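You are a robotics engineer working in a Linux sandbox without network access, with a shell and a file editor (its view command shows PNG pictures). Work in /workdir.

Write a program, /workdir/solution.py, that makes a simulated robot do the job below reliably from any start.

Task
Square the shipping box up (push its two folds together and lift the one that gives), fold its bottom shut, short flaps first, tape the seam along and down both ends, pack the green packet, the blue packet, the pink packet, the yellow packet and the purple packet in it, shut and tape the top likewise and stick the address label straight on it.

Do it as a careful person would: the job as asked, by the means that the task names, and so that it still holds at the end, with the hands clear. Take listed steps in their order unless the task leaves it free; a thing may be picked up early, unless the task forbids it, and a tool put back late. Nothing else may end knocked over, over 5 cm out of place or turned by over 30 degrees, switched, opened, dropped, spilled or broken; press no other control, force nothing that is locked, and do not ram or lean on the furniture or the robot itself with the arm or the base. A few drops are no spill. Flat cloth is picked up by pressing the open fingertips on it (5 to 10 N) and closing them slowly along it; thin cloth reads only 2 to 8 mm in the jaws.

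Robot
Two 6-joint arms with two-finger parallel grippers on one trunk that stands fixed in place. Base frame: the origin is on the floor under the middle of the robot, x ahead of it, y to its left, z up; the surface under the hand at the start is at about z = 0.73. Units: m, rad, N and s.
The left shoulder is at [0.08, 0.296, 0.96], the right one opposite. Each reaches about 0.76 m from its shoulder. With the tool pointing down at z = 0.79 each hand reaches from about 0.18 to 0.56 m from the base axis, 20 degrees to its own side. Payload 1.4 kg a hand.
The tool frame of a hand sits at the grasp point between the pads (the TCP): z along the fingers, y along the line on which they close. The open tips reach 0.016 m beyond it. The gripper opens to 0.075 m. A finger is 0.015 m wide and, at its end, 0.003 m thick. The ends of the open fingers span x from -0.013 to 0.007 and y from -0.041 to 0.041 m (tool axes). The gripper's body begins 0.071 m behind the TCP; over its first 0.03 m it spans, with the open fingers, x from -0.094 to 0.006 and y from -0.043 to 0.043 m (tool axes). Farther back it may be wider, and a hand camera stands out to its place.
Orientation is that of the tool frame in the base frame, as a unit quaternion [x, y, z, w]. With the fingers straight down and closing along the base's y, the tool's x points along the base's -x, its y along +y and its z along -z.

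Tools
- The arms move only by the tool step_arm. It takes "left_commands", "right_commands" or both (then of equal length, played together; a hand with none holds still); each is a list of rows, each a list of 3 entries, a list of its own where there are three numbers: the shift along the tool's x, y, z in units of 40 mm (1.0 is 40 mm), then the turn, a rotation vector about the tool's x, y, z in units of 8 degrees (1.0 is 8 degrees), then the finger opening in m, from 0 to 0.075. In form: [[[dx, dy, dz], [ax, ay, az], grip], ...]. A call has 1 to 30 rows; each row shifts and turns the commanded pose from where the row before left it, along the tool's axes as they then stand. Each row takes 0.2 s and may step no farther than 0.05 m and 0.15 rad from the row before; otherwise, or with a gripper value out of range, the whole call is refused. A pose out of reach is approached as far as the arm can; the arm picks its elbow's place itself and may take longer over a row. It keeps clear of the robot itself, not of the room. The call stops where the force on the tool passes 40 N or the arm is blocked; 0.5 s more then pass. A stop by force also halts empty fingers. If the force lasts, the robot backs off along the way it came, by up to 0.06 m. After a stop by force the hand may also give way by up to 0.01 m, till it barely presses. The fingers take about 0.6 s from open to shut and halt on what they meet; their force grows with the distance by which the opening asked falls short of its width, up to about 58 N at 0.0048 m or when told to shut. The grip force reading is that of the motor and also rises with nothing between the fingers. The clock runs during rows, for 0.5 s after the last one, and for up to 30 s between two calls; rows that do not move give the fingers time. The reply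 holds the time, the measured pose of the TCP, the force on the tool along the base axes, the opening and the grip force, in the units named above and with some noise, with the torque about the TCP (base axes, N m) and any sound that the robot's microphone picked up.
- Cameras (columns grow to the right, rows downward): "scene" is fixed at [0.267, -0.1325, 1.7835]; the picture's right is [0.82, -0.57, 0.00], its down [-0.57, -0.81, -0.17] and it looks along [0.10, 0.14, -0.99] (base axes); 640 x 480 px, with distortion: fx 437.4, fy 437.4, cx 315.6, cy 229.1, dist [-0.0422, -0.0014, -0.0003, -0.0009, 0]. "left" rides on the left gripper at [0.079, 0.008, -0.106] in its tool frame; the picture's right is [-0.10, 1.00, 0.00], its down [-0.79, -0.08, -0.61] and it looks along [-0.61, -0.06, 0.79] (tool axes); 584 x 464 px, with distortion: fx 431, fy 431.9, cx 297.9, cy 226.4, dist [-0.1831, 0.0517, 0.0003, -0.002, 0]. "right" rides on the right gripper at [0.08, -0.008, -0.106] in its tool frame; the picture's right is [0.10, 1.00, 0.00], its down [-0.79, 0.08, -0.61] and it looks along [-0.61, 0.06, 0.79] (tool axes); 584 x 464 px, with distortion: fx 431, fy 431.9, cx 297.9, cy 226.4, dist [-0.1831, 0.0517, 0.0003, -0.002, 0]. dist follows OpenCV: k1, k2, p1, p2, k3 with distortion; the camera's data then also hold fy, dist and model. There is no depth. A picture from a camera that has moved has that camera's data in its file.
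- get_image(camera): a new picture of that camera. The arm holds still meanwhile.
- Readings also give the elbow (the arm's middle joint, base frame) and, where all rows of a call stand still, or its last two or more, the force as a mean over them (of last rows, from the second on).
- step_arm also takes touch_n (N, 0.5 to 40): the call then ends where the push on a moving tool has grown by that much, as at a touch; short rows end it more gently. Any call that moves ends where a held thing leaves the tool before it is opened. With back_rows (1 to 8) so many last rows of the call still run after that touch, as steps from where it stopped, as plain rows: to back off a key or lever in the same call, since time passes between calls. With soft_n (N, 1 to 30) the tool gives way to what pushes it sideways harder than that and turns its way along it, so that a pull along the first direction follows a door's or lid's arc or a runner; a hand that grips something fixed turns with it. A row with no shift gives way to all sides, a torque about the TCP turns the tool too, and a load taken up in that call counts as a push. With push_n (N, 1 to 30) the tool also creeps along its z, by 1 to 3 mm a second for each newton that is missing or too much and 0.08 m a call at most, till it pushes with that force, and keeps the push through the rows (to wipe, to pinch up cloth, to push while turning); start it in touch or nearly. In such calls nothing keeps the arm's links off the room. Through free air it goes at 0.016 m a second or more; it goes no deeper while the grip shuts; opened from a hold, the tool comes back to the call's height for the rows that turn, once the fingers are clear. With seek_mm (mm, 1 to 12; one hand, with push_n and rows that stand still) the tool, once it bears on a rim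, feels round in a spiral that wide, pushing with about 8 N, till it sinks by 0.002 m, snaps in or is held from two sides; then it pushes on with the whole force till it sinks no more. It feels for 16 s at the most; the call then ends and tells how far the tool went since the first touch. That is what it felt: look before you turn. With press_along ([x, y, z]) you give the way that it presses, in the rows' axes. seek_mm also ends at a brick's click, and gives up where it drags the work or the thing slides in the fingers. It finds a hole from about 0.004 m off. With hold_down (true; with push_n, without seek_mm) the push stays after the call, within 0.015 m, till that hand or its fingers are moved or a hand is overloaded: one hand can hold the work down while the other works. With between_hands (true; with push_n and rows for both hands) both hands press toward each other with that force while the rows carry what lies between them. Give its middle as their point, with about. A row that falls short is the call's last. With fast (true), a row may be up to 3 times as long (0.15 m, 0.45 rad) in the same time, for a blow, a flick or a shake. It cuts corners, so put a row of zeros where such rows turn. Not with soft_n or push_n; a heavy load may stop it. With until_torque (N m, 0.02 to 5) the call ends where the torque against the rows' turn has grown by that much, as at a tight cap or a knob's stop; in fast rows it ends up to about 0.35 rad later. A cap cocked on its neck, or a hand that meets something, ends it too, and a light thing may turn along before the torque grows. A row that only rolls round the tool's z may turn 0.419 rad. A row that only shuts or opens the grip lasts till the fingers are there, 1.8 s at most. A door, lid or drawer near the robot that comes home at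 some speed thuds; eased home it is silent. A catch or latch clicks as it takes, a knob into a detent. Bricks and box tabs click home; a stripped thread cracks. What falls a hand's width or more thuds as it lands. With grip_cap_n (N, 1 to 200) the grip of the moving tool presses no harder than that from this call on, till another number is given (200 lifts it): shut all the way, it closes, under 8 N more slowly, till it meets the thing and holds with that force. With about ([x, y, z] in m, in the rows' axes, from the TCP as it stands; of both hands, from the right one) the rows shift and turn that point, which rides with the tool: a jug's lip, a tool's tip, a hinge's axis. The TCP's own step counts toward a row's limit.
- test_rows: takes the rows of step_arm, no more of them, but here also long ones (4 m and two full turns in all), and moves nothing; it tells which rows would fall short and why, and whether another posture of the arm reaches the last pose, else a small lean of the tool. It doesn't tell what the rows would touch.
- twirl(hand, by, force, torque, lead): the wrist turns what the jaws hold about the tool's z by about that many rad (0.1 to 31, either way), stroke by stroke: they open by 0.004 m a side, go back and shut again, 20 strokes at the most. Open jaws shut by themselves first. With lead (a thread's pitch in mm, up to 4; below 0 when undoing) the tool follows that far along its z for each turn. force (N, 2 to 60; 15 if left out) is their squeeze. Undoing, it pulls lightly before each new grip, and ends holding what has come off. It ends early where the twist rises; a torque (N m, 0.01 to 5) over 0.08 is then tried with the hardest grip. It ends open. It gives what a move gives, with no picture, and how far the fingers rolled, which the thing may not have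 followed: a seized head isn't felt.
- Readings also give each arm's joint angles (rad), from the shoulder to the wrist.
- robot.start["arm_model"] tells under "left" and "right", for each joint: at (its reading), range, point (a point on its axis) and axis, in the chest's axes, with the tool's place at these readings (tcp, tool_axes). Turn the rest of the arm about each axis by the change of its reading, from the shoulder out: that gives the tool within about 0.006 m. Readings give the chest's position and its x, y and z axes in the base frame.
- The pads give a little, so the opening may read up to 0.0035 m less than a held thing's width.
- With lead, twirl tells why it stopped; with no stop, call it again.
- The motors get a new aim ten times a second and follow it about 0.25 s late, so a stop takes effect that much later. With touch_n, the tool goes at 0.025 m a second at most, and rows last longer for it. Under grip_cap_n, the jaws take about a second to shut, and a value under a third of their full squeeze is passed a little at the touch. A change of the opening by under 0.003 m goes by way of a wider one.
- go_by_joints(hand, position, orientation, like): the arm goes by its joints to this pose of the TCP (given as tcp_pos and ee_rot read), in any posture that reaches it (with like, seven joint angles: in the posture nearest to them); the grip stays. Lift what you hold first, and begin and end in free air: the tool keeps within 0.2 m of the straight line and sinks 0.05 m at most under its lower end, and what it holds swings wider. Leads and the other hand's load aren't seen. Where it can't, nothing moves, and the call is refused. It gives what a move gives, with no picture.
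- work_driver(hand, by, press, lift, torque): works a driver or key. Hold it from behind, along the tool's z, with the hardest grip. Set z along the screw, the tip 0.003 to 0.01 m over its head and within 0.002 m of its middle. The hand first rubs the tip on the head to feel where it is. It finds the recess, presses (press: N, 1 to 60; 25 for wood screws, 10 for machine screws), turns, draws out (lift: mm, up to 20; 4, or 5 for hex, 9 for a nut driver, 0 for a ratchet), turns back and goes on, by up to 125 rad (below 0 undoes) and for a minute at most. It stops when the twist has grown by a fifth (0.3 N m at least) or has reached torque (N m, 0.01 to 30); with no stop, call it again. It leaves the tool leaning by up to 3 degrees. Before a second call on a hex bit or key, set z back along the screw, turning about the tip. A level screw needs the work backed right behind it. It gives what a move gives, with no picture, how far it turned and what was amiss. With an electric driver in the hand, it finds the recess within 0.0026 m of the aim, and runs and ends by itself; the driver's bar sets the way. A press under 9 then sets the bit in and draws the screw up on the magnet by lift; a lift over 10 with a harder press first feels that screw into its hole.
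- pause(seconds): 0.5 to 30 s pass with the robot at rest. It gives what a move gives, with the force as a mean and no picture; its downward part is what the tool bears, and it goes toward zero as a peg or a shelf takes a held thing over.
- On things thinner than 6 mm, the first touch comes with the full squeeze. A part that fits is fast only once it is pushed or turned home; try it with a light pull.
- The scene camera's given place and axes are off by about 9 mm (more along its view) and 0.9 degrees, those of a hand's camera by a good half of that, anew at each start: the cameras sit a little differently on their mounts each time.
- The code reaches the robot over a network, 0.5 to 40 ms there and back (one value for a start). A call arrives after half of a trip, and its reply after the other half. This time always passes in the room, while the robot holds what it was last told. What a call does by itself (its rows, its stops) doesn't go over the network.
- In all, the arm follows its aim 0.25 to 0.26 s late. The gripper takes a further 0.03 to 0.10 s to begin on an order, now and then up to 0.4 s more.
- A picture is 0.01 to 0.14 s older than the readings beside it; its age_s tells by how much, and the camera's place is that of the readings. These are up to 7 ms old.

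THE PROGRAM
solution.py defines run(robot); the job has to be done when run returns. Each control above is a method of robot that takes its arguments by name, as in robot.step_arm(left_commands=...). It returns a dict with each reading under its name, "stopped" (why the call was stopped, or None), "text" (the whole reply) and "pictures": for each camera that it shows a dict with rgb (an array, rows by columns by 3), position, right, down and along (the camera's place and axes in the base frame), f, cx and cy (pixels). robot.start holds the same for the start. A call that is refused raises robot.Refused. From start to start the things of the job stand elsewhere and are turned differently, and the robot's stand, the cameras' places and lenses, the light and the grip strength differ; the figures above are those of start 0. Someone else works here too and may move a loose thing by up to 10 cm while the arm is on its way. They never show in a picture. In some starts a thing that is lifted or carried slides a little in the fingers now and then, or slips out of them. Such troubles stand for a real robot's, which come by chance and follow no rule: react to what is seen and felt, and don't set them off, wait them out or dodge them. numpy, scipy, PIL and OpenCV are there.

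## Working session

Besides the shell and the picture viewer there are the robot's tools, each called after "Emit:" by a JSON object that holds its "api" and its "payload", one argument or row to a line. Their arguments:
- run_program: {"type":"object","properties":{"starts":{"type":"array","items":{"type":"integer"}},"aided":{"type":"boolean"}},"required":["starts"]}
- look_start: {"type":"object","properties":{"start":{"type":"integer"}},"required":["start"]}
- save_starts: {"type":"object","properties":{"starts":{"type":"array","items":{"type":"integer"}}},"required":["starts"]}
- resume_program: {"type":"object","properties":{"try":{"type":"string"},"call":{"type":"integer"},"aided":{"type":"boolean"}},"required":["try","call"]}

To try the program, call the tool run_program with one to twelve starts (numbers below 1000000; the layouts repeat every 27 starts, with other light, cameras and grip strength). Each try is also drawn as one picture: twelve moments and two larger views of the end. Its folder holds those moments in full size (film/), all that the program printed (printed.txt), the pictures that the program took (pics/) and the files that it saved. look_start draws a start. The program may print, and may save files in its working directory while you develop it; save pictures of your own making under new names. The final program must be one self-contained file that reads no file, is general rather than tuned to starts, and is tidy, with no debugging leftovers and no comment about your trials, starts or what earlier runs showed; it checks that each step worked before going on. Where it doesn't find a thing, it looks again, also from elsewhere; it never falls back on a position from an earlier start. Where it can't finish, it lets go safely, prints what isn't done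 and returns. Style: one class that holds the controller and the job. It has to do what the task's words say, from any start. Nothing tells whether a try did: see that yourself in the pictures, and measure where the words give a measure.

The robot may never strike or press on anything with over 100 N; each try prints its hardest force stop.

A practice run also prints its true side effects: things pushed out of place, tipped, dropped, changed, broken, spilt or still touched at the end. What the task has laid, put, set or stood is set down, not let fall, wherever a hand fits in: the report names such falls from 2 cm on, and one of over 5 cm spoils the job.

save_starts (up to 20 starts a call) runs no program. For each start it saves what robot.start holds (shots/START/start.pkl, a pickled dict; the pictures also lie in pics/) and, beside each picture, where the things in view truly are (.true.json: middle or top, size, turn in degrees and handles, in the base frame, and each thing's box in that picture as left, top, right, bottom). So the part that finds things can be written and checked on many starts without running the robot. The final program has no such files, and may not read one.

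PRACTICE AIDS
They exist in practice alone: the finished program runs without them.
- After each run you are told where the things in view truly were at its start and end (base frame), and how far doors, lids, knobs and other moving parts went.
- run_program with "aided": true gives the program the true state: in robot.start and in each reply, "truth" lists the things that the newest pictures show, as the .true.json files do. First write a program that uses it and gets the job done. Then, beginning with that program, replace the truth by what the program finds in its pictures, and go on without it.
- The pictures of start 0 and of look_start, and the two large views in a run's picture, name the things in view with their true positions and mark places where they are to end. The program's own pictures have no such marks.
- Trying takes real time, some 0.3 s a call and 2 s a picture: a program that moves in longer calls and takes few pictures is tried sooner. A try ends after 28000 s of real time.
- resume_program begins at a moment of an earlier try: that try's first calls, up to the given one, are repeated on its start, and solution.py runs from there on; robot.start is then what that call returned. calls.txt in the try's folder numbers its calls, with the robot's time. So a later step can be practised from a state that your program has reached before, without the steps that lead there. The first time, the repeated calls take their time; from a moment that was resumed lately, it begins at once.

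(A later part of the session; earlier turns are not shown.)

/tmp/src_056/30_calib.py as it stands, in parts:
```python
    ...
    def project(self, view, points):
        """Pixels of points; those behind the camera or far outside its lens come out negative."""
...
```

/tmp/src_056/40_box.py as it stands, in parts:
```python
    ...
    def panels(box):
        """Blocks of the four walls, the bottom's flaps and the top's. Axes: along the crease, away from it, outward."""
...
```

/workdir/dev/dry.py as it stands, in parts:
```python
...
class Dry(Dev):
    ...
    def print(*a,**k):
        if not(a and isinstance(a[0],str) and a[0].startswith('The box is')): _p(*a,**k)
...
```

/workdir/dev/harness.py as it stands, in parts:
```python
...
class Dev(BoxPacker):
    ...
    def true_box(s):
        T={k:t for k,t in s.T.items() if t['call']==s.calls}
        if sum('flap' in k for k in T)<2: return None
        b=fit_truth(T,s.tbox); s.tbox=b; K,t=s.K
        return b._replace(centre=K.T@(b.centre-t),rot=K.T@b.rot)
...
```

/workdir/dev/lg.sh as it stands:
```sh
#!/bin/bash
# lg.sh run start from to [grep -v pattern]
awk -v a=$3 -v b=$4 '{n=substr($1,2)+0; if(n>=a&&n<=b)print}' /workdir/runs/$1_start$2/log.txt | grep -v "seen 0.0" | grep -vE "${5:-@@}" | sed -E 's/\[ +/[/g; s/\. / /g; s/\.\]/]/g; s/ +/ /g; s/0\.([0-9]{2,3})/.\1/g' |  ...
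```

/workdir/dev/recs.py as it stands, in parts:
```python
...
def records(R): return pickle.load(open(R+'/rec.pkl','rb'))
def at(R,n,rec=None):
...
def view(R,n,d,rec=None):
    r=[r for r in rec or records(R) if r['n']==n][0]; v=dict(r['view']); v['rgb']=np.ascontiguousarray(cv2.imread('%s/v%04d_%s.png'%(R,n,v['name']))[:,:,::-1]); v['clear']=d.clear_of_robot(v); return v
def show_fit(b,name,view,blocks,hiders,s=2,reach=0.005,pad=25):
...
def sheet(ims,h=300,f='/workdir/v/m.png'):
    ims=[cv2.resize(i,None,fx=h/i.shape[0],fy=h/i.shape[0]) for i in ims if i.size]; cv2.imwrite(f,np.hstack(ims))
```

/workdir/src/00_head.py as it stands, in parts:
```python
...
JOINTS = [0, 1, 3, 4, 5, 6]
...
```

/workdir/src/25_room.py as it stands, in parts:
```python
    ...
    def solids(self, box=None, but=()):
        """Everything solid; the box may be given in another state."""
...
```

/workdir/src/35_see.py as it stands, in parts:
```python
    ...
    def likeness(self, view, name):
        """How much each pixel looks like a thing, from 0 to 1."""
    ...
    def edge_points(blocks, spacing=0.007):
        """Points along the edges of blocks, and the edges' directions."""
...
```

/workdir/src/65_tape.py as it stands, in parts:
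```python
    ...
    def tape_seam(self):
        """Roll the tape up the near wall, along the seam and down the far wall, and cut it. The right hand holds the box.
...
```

```bash
cd /workdir && cat > /tmp/ct.py <<'E'
exec(open('/workdir/dev/recs.py').read())
import re
for R in sorted(glob.glob('/workdir/runs/057_start*'))+sorted(glob.glob('/workdir/runs/056_start[035]')):
    rec=records(R)
    for line in open(R+'/log.txt'):
        m=re.match(r'#(\d+) tape_seam.*(snap|stopped)',line)
        if not m: continue
        n=int(m[1])
        for k in (n-1,n):
            r=[x for x in rec if x['n']==k][0]['reply']
            if 'left_tcp_pos' in r: print(R[-11:],k,np.round(r['left_joint angles'],2)[JOINTS],'F',r['left_ft_force'],'M',r['left_moment'],'R',r['right_ft_force'],(r['stopped'] or '')[:70],r.get('heard'))
E
python3 /tmp/ct.py 2>&1 | cut -c1-230; W=230 dev/lg.sh 057 24 100 121 | head -60
```

```text
#100 travel 174.4 |l [.264 .402 1.074] e[-1 1 2] 0.9d F[-0 -0 -0] g0.0/35 
#101 travel 178.6 |r [.259 -.397 1.069] e[-0 0 0] 0.4d F[-0 -0 -0] g0.0/43 
#102 see box 1 0.0 SURE merit 2.45 seen 1.00 off [-0 -1 0] err [-0 -0 -1] rot[0 -0 0] skew 2/2
#102 T box [.398 .198 .737] d[0 0 1] rot[-0 0 -0] skew 2 0 0 0 0 bl[21 -250 8] -65/0 ye[-78 -278 7] 18/0
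#102 APPROACH open_box box left 1.50 right 1.24 
#103 travel 183.3 |l [.405 .421 .775] e[2 0 2] 0.7d F[-0 -0 0] g0.0/35 
#104 travel 186.9 |r [.381 -.028 .771] e[-3 -2 -1] 0.5d F[1 1 -2] g0.0/43 
#105 see box 1 0.0 SURE merit 2.40 seen .95 off [0 -1 0] err [-0 -1 -1] rot[-0 -0 0] skew 2/2
#106 pop_open 190.1 |l [.401 .421 .743] e[-3 0 -2] 0.2d F[-0 -0 -2] g0.0/35 |r [.373 -.03 .744] e[-10 -4 -0] 1.9d F[2 3 -6] g0.0/43 
#106 T box [.398 .198 .737] d[0 0 1] rot[0 -0 -0] skew 2 0 0 0 0
#107 pop_open 192.6 |l [.402 .409 .744] e[-1 -3 1] 0.8d F[-1 -5 -1] g0.0/34 |r [.383 -.013 .751] e[-1 4 2] 0.6d F[0 4 0] g0.0/43 
#107 T box [.398 0.2 .737] d[1 2 1] rot[0 -0 -0] skew 2 0 0 0 0
#108 pop_open 194.0 |l [.403 .407 .773] e[-0 -5 0] 1.0d F[-0 -6 1] g0.0/34 |r [.383 -.014 .775] e[-1 3 -1] 0.3d F[-0 5 2] g0.0/43 
#108 T box [.398 .198 .76 ] d[1 0 23] rot[1 3 -0] skew 2 0 0 0 0
#109 pop_open 195.1 |l [.402 .405 .776] e[-1 -7 3] 1.5d F[-0 -11 0] g0.0/34 |r [.383 -.013 .776] e[-1 4 0] 0.6d F[-0 10 3] g0.0/42 
#109 T box [.398 .198 .761] d[1 0 25] rot[4 4 -0] skew 10 0 0 0 0
#110 pop_open 200.1 |l [.395 .392 .807] e[-7 3 1] 1.4d F[1 -13 -1] g0.0/34 |r [.394 .002 .834] e[10 15 18] 5.1d F[-1 8 -0] g0.0/43 
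#110 T box [0.4 .199 .807] d[3 2 71] rot[15 -0 3] skew 45 0 0 0 0
#111 open_box 203.5 |l [.399 .272 .874] e[1 0 -2] 0.6d F[-0 -4 2] g0.0/35 |r [.389 .085 .915] e[-0 -4 2] 0.5d F[1 6 -3] g0.0/43 
#111 T box [0.4 .178 .883] d[2 -19 147] rot[34 -1 -0] skew 135 0 0 0 0
#112 open_box 212.1 
#112 T box [0.4 .178 .883] d[3 -19 147] rot[34 -1 -0] skew 135 0 0 0 0
#113 open_box 215.6 |l [.402 .342 .77 ] e[2 1 0] 0.4d F[-0 0 0] g0.0/35 |r [.386 .018 .956] e[-0 -1 -1] 0.2d F[-0 -0 0] g0.0/43 
#113 T box [.395 .171 .819] d[-2 -27 82] rot[0 0 0] skew 92 0 0 0 0
#114 see box 1 0.0 SURE merit 2.03 seen .74 off [2 -6 -0] err [-0 4 -0] rot[0 -0 0] skew 86/92
#114 see box 1 0.0 SURE merit 1.74 seen .62 off [8 -17 0] err [6 9 -82] rot[0 -0 0] skew 2/92
#114 see box 1 0.0 no merit 1.62 seen .68 off [8 -14 9] err [7 24 -34] rot[0 -0 0] skew 37/92
#114 see box 1 0.0 SURE merit 2.21 seen .72 off [9 26 10] err [8 49 -11] rot[0 -0 0] skew 61/92
#114 see box 1 0.0 SURE merit 2.06 seen .78 off [8 23 -2] err [6 38 -7] rot[0 -0 -0] skew 67/92
#114 see box 1 0.0 no merit 1.47 seen .70 off [7 2 -3] err [7 41 -9] rot[0 -0 0] skew 115/92
#115 travel 220.9 |r [.257 -.397 1.068] e[-2 -0 -1] 0.4d F[0 -0 -0] g0.0/43 
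#115 SETBACK no free way for the left arm find_way < travel < park < take_stock < take_stock < square < stand_on_top
#115 RECOVER True False
#116 recover 241.4 |l [.407 .344 .772] e[4 2 2] 0.7d F[-0 -0 -0] g20.3/0 |r [.254 -.397 1.067] e[-3 -0 -1] 0.3d F[0 0 -0] g20.0/0 
#116 T box [.395 .171 .819] d[-8 -49 10] rot[0 0 -0] skew 92 0 0 0 0
#117 back_off 242.8 |l [0.4 .355 .804] e[-0 0 0] 0.2d F[0 0 0] g20.3/0 
#117 T box [.395 .171 .819] d[-8 -49 10] rot[0 0 -0] skew 92 0 0 0 0
#118 travel 246.5 |l [.263 0.4 1.074] e[-2 0 2] 0.4d F[1 0 -2] g20.3/0 
#119 travel 247.2 |r [.258 -.398 1.065] e[-1 -1 -4] 0.8d F[-1 0 2] g20.0/0 
#120 see box 1 0.0 SURE merit 1.89 seen 1.00 off [-0 1 1] err [8 50 -10] rot[-0 -0 0] skew 62/92
#120 see box 1 0.0 no merit 1.31 seen 1.00 off [7 -17 0] err [6 10 -82] rot[-0 -0 0] skew 2/92
#120 see box 1 0.0 no merit 1.65 seen 1.00 off [8 -8 17] err [7 30 -26] rot[-0 -0 0] skew 44/92
#120 see box 1 0.0 no merit 1.62 seen 1.00 off [8 7 -5] err [7 30 -25] rot[-0 -0 0] skew 45/92
#120 see box 1 0.0 SURE merit 1.93 seen 1.00 off [8 25 -2] err [6 40 -7] rot[-0 -0 -0] skew 67/92
#120 see box 1 0.0 no merit 1.25 seen 1.00 off [7 -7 -3] err [7 33 -8] rot[-0 -0 0] skew 115/92
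#120 see box 1 .01 SURE merit 1.89 seen 1.00 off [-0 1 1] err [8 50 -10] rot[-0 -0 0] skew 62/92
#120 see box 1 .01 no merit 1.29 seen 1.00 off [7 -17 0] err [6 10 -82] rot[-0 -0 0] skew 2/92
#120 see box 1 .01 no merit 1.66 seen 1.00 off [8 -8 17] err [7 31 -26] rot[-0 -0 0] skew 44/92
#120 see box 1 .01 no merit 1.70 seen 1.00 off [8 7 -5] err [7 30 -25] rot[-0 -0 0] skew 45/92
#120 see box 1 .01 SURE merit 1.92 seen 1.00 off [8 28 -3] err [7 43 -8] rot[-0 -0 0] skew 65/92
#120 see box 1 .01 no merit 1.55 seen 1.00 off [1 -55 3] err [1 -15 -2] rot[-0 -0 0] skew 103/92
#120 see purple 1 0.0 no merit -.24 seen 1.00 off [-4 6 0] err [-51 -20 0] -1
#120 see purple 1 .01 no merit .79 seen 1.00 off [24 43 0] err [-23 16 0] 0
#120 see purple 1 0.5 SURE merit 2.25 seen .98 off [47 26 0] err [-0 -1 0] -1
#120 see purple 1 0.5 SURE merit 1.96 seen 1.00 off [33 29 0] err [-14 2 13] -1
#120 see purple 1 0.5 SURE merit 1.42 seen 1.00 off [35 35 0] err [-12 8 25] -4
#120 T box [.395 .171 .819] d[-6 -40 7] rot[0 0 0] skew 92 0 0 0 0 bl[47 -252 8] -65/0 ye[-52 -280 7] 18/0
#120 APPROACH open_box box left 1.50 right 1.50 
#121 travel 256.2 |l [.406 .39 .774] e[0 0 2] 0.4d F[0 -0 0] g0.0/43 
```

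```bash
cd /workdir && cat > /tmp/sq.py <<'E'
exec(open('/workdir/dev/recs.py').read())
ims=[]
for R,n in (('057_start24',120),('057_start10',None)):
    R='/workdir/runs/'+R; rec=records(R)
    if n is None:
        import re
        L=open(R+'/log.txt').read(); n=int(re.findall(r'#(\d+) see box 1 .* skew \d+/9\d',L)[6])
    d=at(R,n,rec); v=view(R,n,d,rec); box=d.true_box()
    ims.append(show_fit(d,'box',v,d.panels(box),d.solids(but=['box']),s=3))
    P=d.project(v,d.edge_points(d.panels(box))[0]); lo=(P.min(0)-25).astype(int); hi=(P.max(0)+25).astype(int)
    ims.append(cv2.cvtColor((255*d.likeness(v,'box')[lo[1]:hi[1],lo[0]:hi[0]]).astype('u1'),cv2.COLOR_GRAY2BGR))
sheet(ims,400)
E
python3 /tmp/sq.py; grep -E "^#(16[0-3]) " runs/057_start20/log.txt | head -3 | cut -c1-100; cat > /tmp/ct.py <<'E'
exec(open('/workdir/dev/recs.py').read())
for R in sorted(glob.glob('/workdir/runs/057_start*'))+sorted(glob.glob('/workdir/runs/056_start[035]')):
    rec=[x for x in records(R) if 'left_tcp_pos' in x['reply']]
    for a,b in zip(rec,rec[1:]):
        if 'snap' in (b['reply'].get('heard') or '') or 'passed its limit' in (b['reply']['stopped'] or ''):
          for x in (a,b):
            r=x['reply']; print(R[-11:],x['n'],np.round(r['left_joint angles'],2)[JOINTS],'F',r['left_ft_force'],'R',r['right_ft_force'],(r['stopped'] or '')[:70],r.get('heard'))
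E
python3 /tmp/ct.py 2>&1 | cut -c1-230
```

```text
#160   tape_seam 380.5 |l [0.615 0.232 1.063] e[-2. -1. 14.] 2.8d F[-0.  0.  1.] g21.7/52  
#160       T box [0.375 0.115 0.866] d[ 5.  4. -0.] rot[-0. -0. -1.] skew 92 90 90 90 90 gun slip [-
#161   tape_seam 382.4 |l [0.61  0.227 1.055] e[-3. -4.  6.] 1.9d F[-7. -1. -1.] g21.7/52  heard: ri
057_start13 163 [-0.18  0.73  1.38 -0.18  0.28  0.65] F [3.7, 3.0, -2.1] R [-0.1, -0.3, 12.3]  rip
057_start13 164 [-0.1   0.34  1.73 -0.17  0.42  0.25] F [8.3, 3.3, -3.0] R [-0.9, -0.4, 13.5]  snap
057_start13 338 [-0.28  1.08  1.05 -0.27  0.28  0.7 ] F [2.0, 3.2, -1.8] R [-2.7, -0.6, 14.1]  None
057_start13 339 [-0.22  0.66  1.6  -0.4   0.39  0.27] F [7.1, 3.6, -4.6] R [-2.5, -1.9, 15.0]  rip, snap, rip, snap
057_start17 162 [-0.08  0.86  1.06  0.12  0.31  0.46] F [-2.3, 1.5, -2.7] R [0.0, 0.5, 16.5]  rip
057_start17 163 [0.01 0.44 1.51 0.01 0.49 0.12] F [10.6, 1.0, -2.2] R [-0.7, -0.4, 16.1]  snap
/057_start2 171 [-0.11  0.91  1.04  0.01  0.2   0.48] F [4.0, 2.4, -2.4] R [-1.3, 0.0, 15.5]  rip
/057_start2 172 [-0.06  0.49  1.53 -0.12  0.32  0.12] F [7.6, 2.1, -3.1] R [-0.9, 0.1, 15.5]  snap
/057_start2 301 [ 0.45  1.41  0.64  0.19  1.   -1.17] F [1.0, -1.1, 2.9] R [0.6, 0.5, 0.6]  None
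/057_start2 302 [ 0.44  1.21  1.06  0.14  1.05 -1.23] F [-1.1, 1.0, 0.4] R [0.0, 0.2, -0.6] stopped in row 6 (left hand): the force on the tool passed its limit a None
/057_start2 414 [-0.25  1.07  1.05 -0.2   0.22  0.53] F [2.8, 2.9, -2.0] R [-3.6, -1.0, 10.6]  None
/057_start2 415 [-0.19  0.64  1.62 -0.39  0.34  0.14] F [8.7, 3.7, -5.2] R [-1.9, -1.5, 10.1]  rip, snap, rip, snap
057_start20 162 [-0.24  0.87  1.13  0.06  0.21  0.54] F [3.4, 3.9, -2.3] R [2.2, 0.9, 15.1]  rip
057_start20 163 [-0.19  0.46  1.57  0.    0.34  0.12] F [0.6, -0.1, -1.5] R [-0.8, -0.3, 0.0] stopped in row 11 (left hand): the force on the tool passed its limit  snap
057_start20 217 [-0.23  0.9   1.04  0.18  0.21  0.46] F [2.0, 1.8, -3.2] R [1.1, -0.3, 15.5]  rip
057_start20 218 [-0.18  0.48  1.52  0.06  0.32  0.1 ] F [8.0, 4.1, -2.2] R [-0.3, 0.5, 15.9]  snap
057_start22 162 [-0.08  0.88  1.03  0.29  0.23  0.37] F [3.1, 3.2, -1.2] R [1.8, 0.7, 14.8]  rip
057_start22 163 [-0.01  0.46  1.5   0.14  0.38  0.04] F [5.1, 2.5, -2.0] R [2.1, 0.6, 16.5]  snap
057_start24 322 [-0.45 -0.19  2.06  1.16  0.65 -1.28] F [2.5, 1.2, 2.1] R [1.0, -0.6, 2.4]  None
057_start24 324 [ 0.03 -0.09  2.01  1.13  0.82 -0.96] F [-2.9, 0.1, 4.6] R [2.3, -0.3, -0.1] stopped in row 27 (left hand): the force on the tool passed its limit  None
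/056_start0 188 [-0.09  0.74  1.4  -0.42  0.36  0.76] F [4.6, 1.5, -2.8] R [0.3, 2.2, 14.8]  rip
/056_start0 189 [ 0.    0.39  1.72 -0.37  0.52  0.33] F [8.3, 2.4, -3.3] R [2.4, 1.2, 15.1]  snap
/056_start0 369 [-0.12  1.18  0.91 -0.3   0.26  0.7 ] F [8.1, 3.7, -3.1] R [-1.0, -0.6, 15.0]  rip
/056_start0 370 [-0.05  0.73  1.51 -0.44  0.39  0.26] F [7.7, 1.8, -4.6] R [0.1, -0.1, 14.4]  snap, rip, snap
/056_start3 218 [-0.06  0.86  1.16 -0.16  0.31  0.64] F [4.2, 2.5, -1.4] R [-1.0, -0.4, 12.6]  rip, rip
/056_start3 219 [ 0.    0.48  1.57 -0.2   0.44  0.22] F [8.4, 1.4, -2.6] R [-1.1, 0.7, 14.6]  snap
/056_start3 455 [-0.13  1.12  0.99 -0.29  0.32  0.68] F [4.3, 3.4, -2.6] R [0.9, 0.0, 14.1]  None
/056_start3 456 [-0.06  0.69  1.56 -0.41  0.46  0.24] F [9.2, 2.0, -5.6] R [0.3, 0.4, 13.7]  rip, snap
/056_start5 198 [-0.34  0.59  1.65 -0.43  0.35  0.71] F [3.0, 2.6, -0.8] R [1.5, 1.7, 13.8]  rip
/056_start5 199 [-0.24  0.22  1.92 -0.35  0.5   0.32] F [6.4, 3.6, -3.3] R [0.9, 0.4, 13.1]  snap
/056_start5 430 [-0.18  1.11  0.97 -0.16  0.24  0.6 ] F [2.6, 1.9, -1.1] R [1.6, 1.9, 13.2]  rip
/056_start5 431 [-0.13  0.66  1.56 -0.32  0.35  0.21] F [12.2, 3.0, -4.1] R [2.2, 1.9, 14.1]  snap, rip, snapTraceback (most recent call last):
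  File "/tmp/sq.py", line 7, in <module>
    L=open(R+'/log.txt').read(); n=int(re.findall(r'#(\d+) see box 1 .* skew \d+/9\d',L)[6])
                                       ~~~~~~~~~~~~~~~~~~~~~~~~~~~~~~~~~~~~~~~~~~~~~~~~~^^^
IndexError: list index out of range
```

View /workdir/v/m.png

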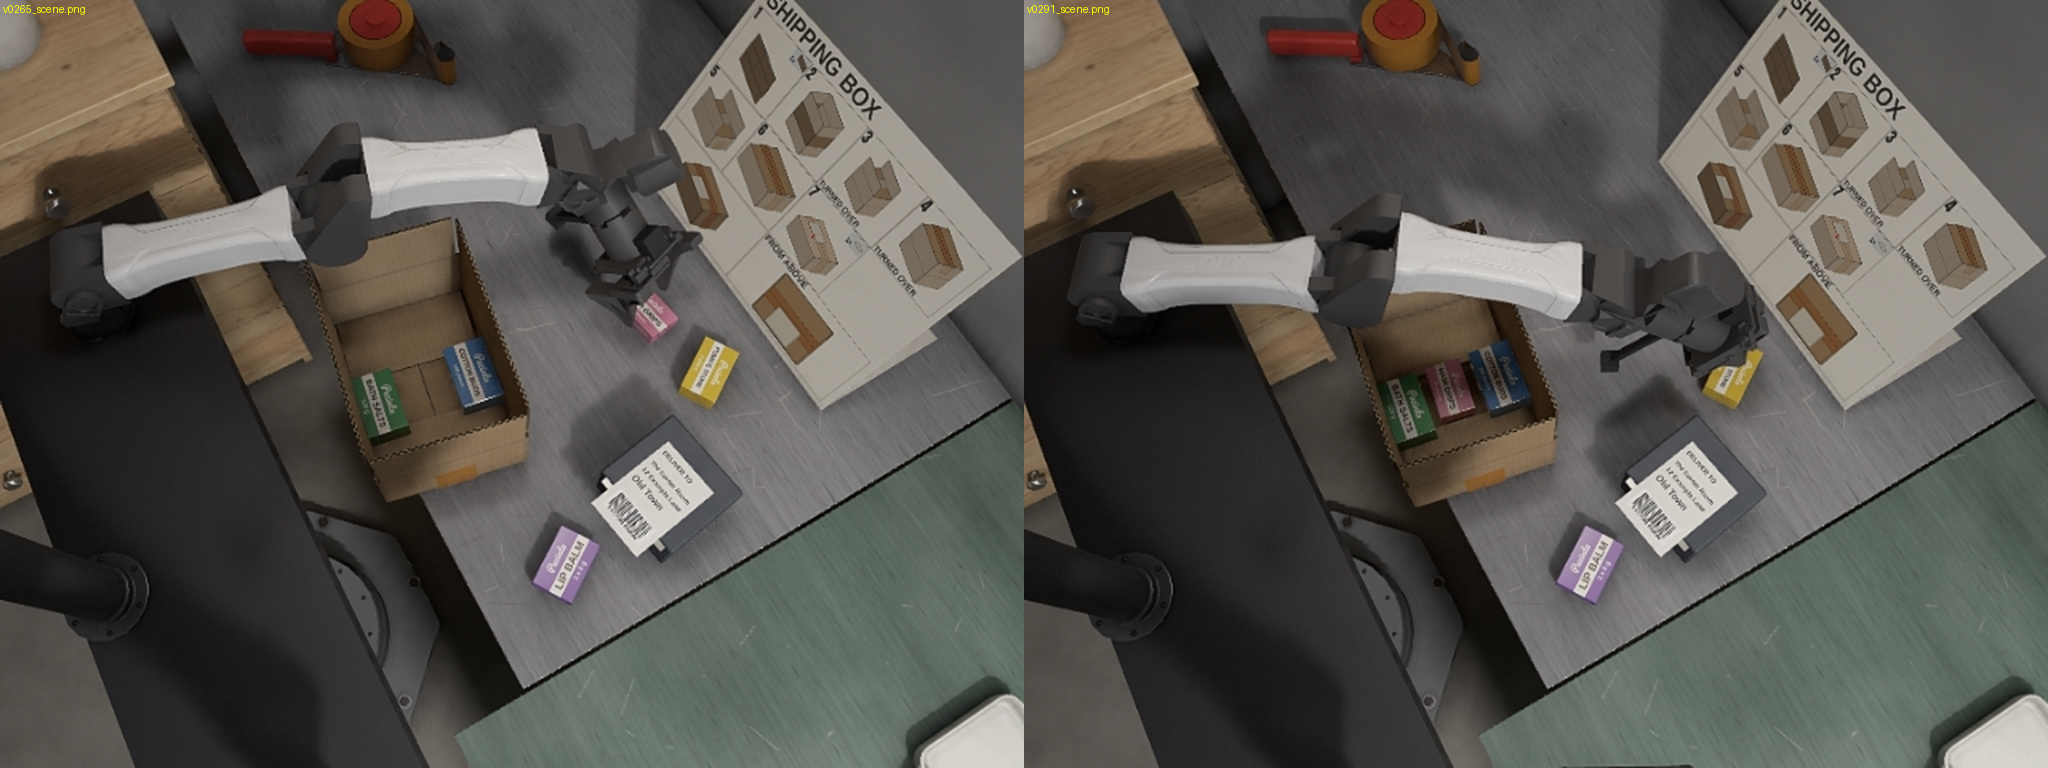

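```bash
cd /workdir && sed -i "s/for R,n in (('057_start24',120),('057_start10',None)):/for R,n in (('057_start24',120),):/" /tmp/sq.py && python3 /tmp/sq.py
```

```text
(no output)
```

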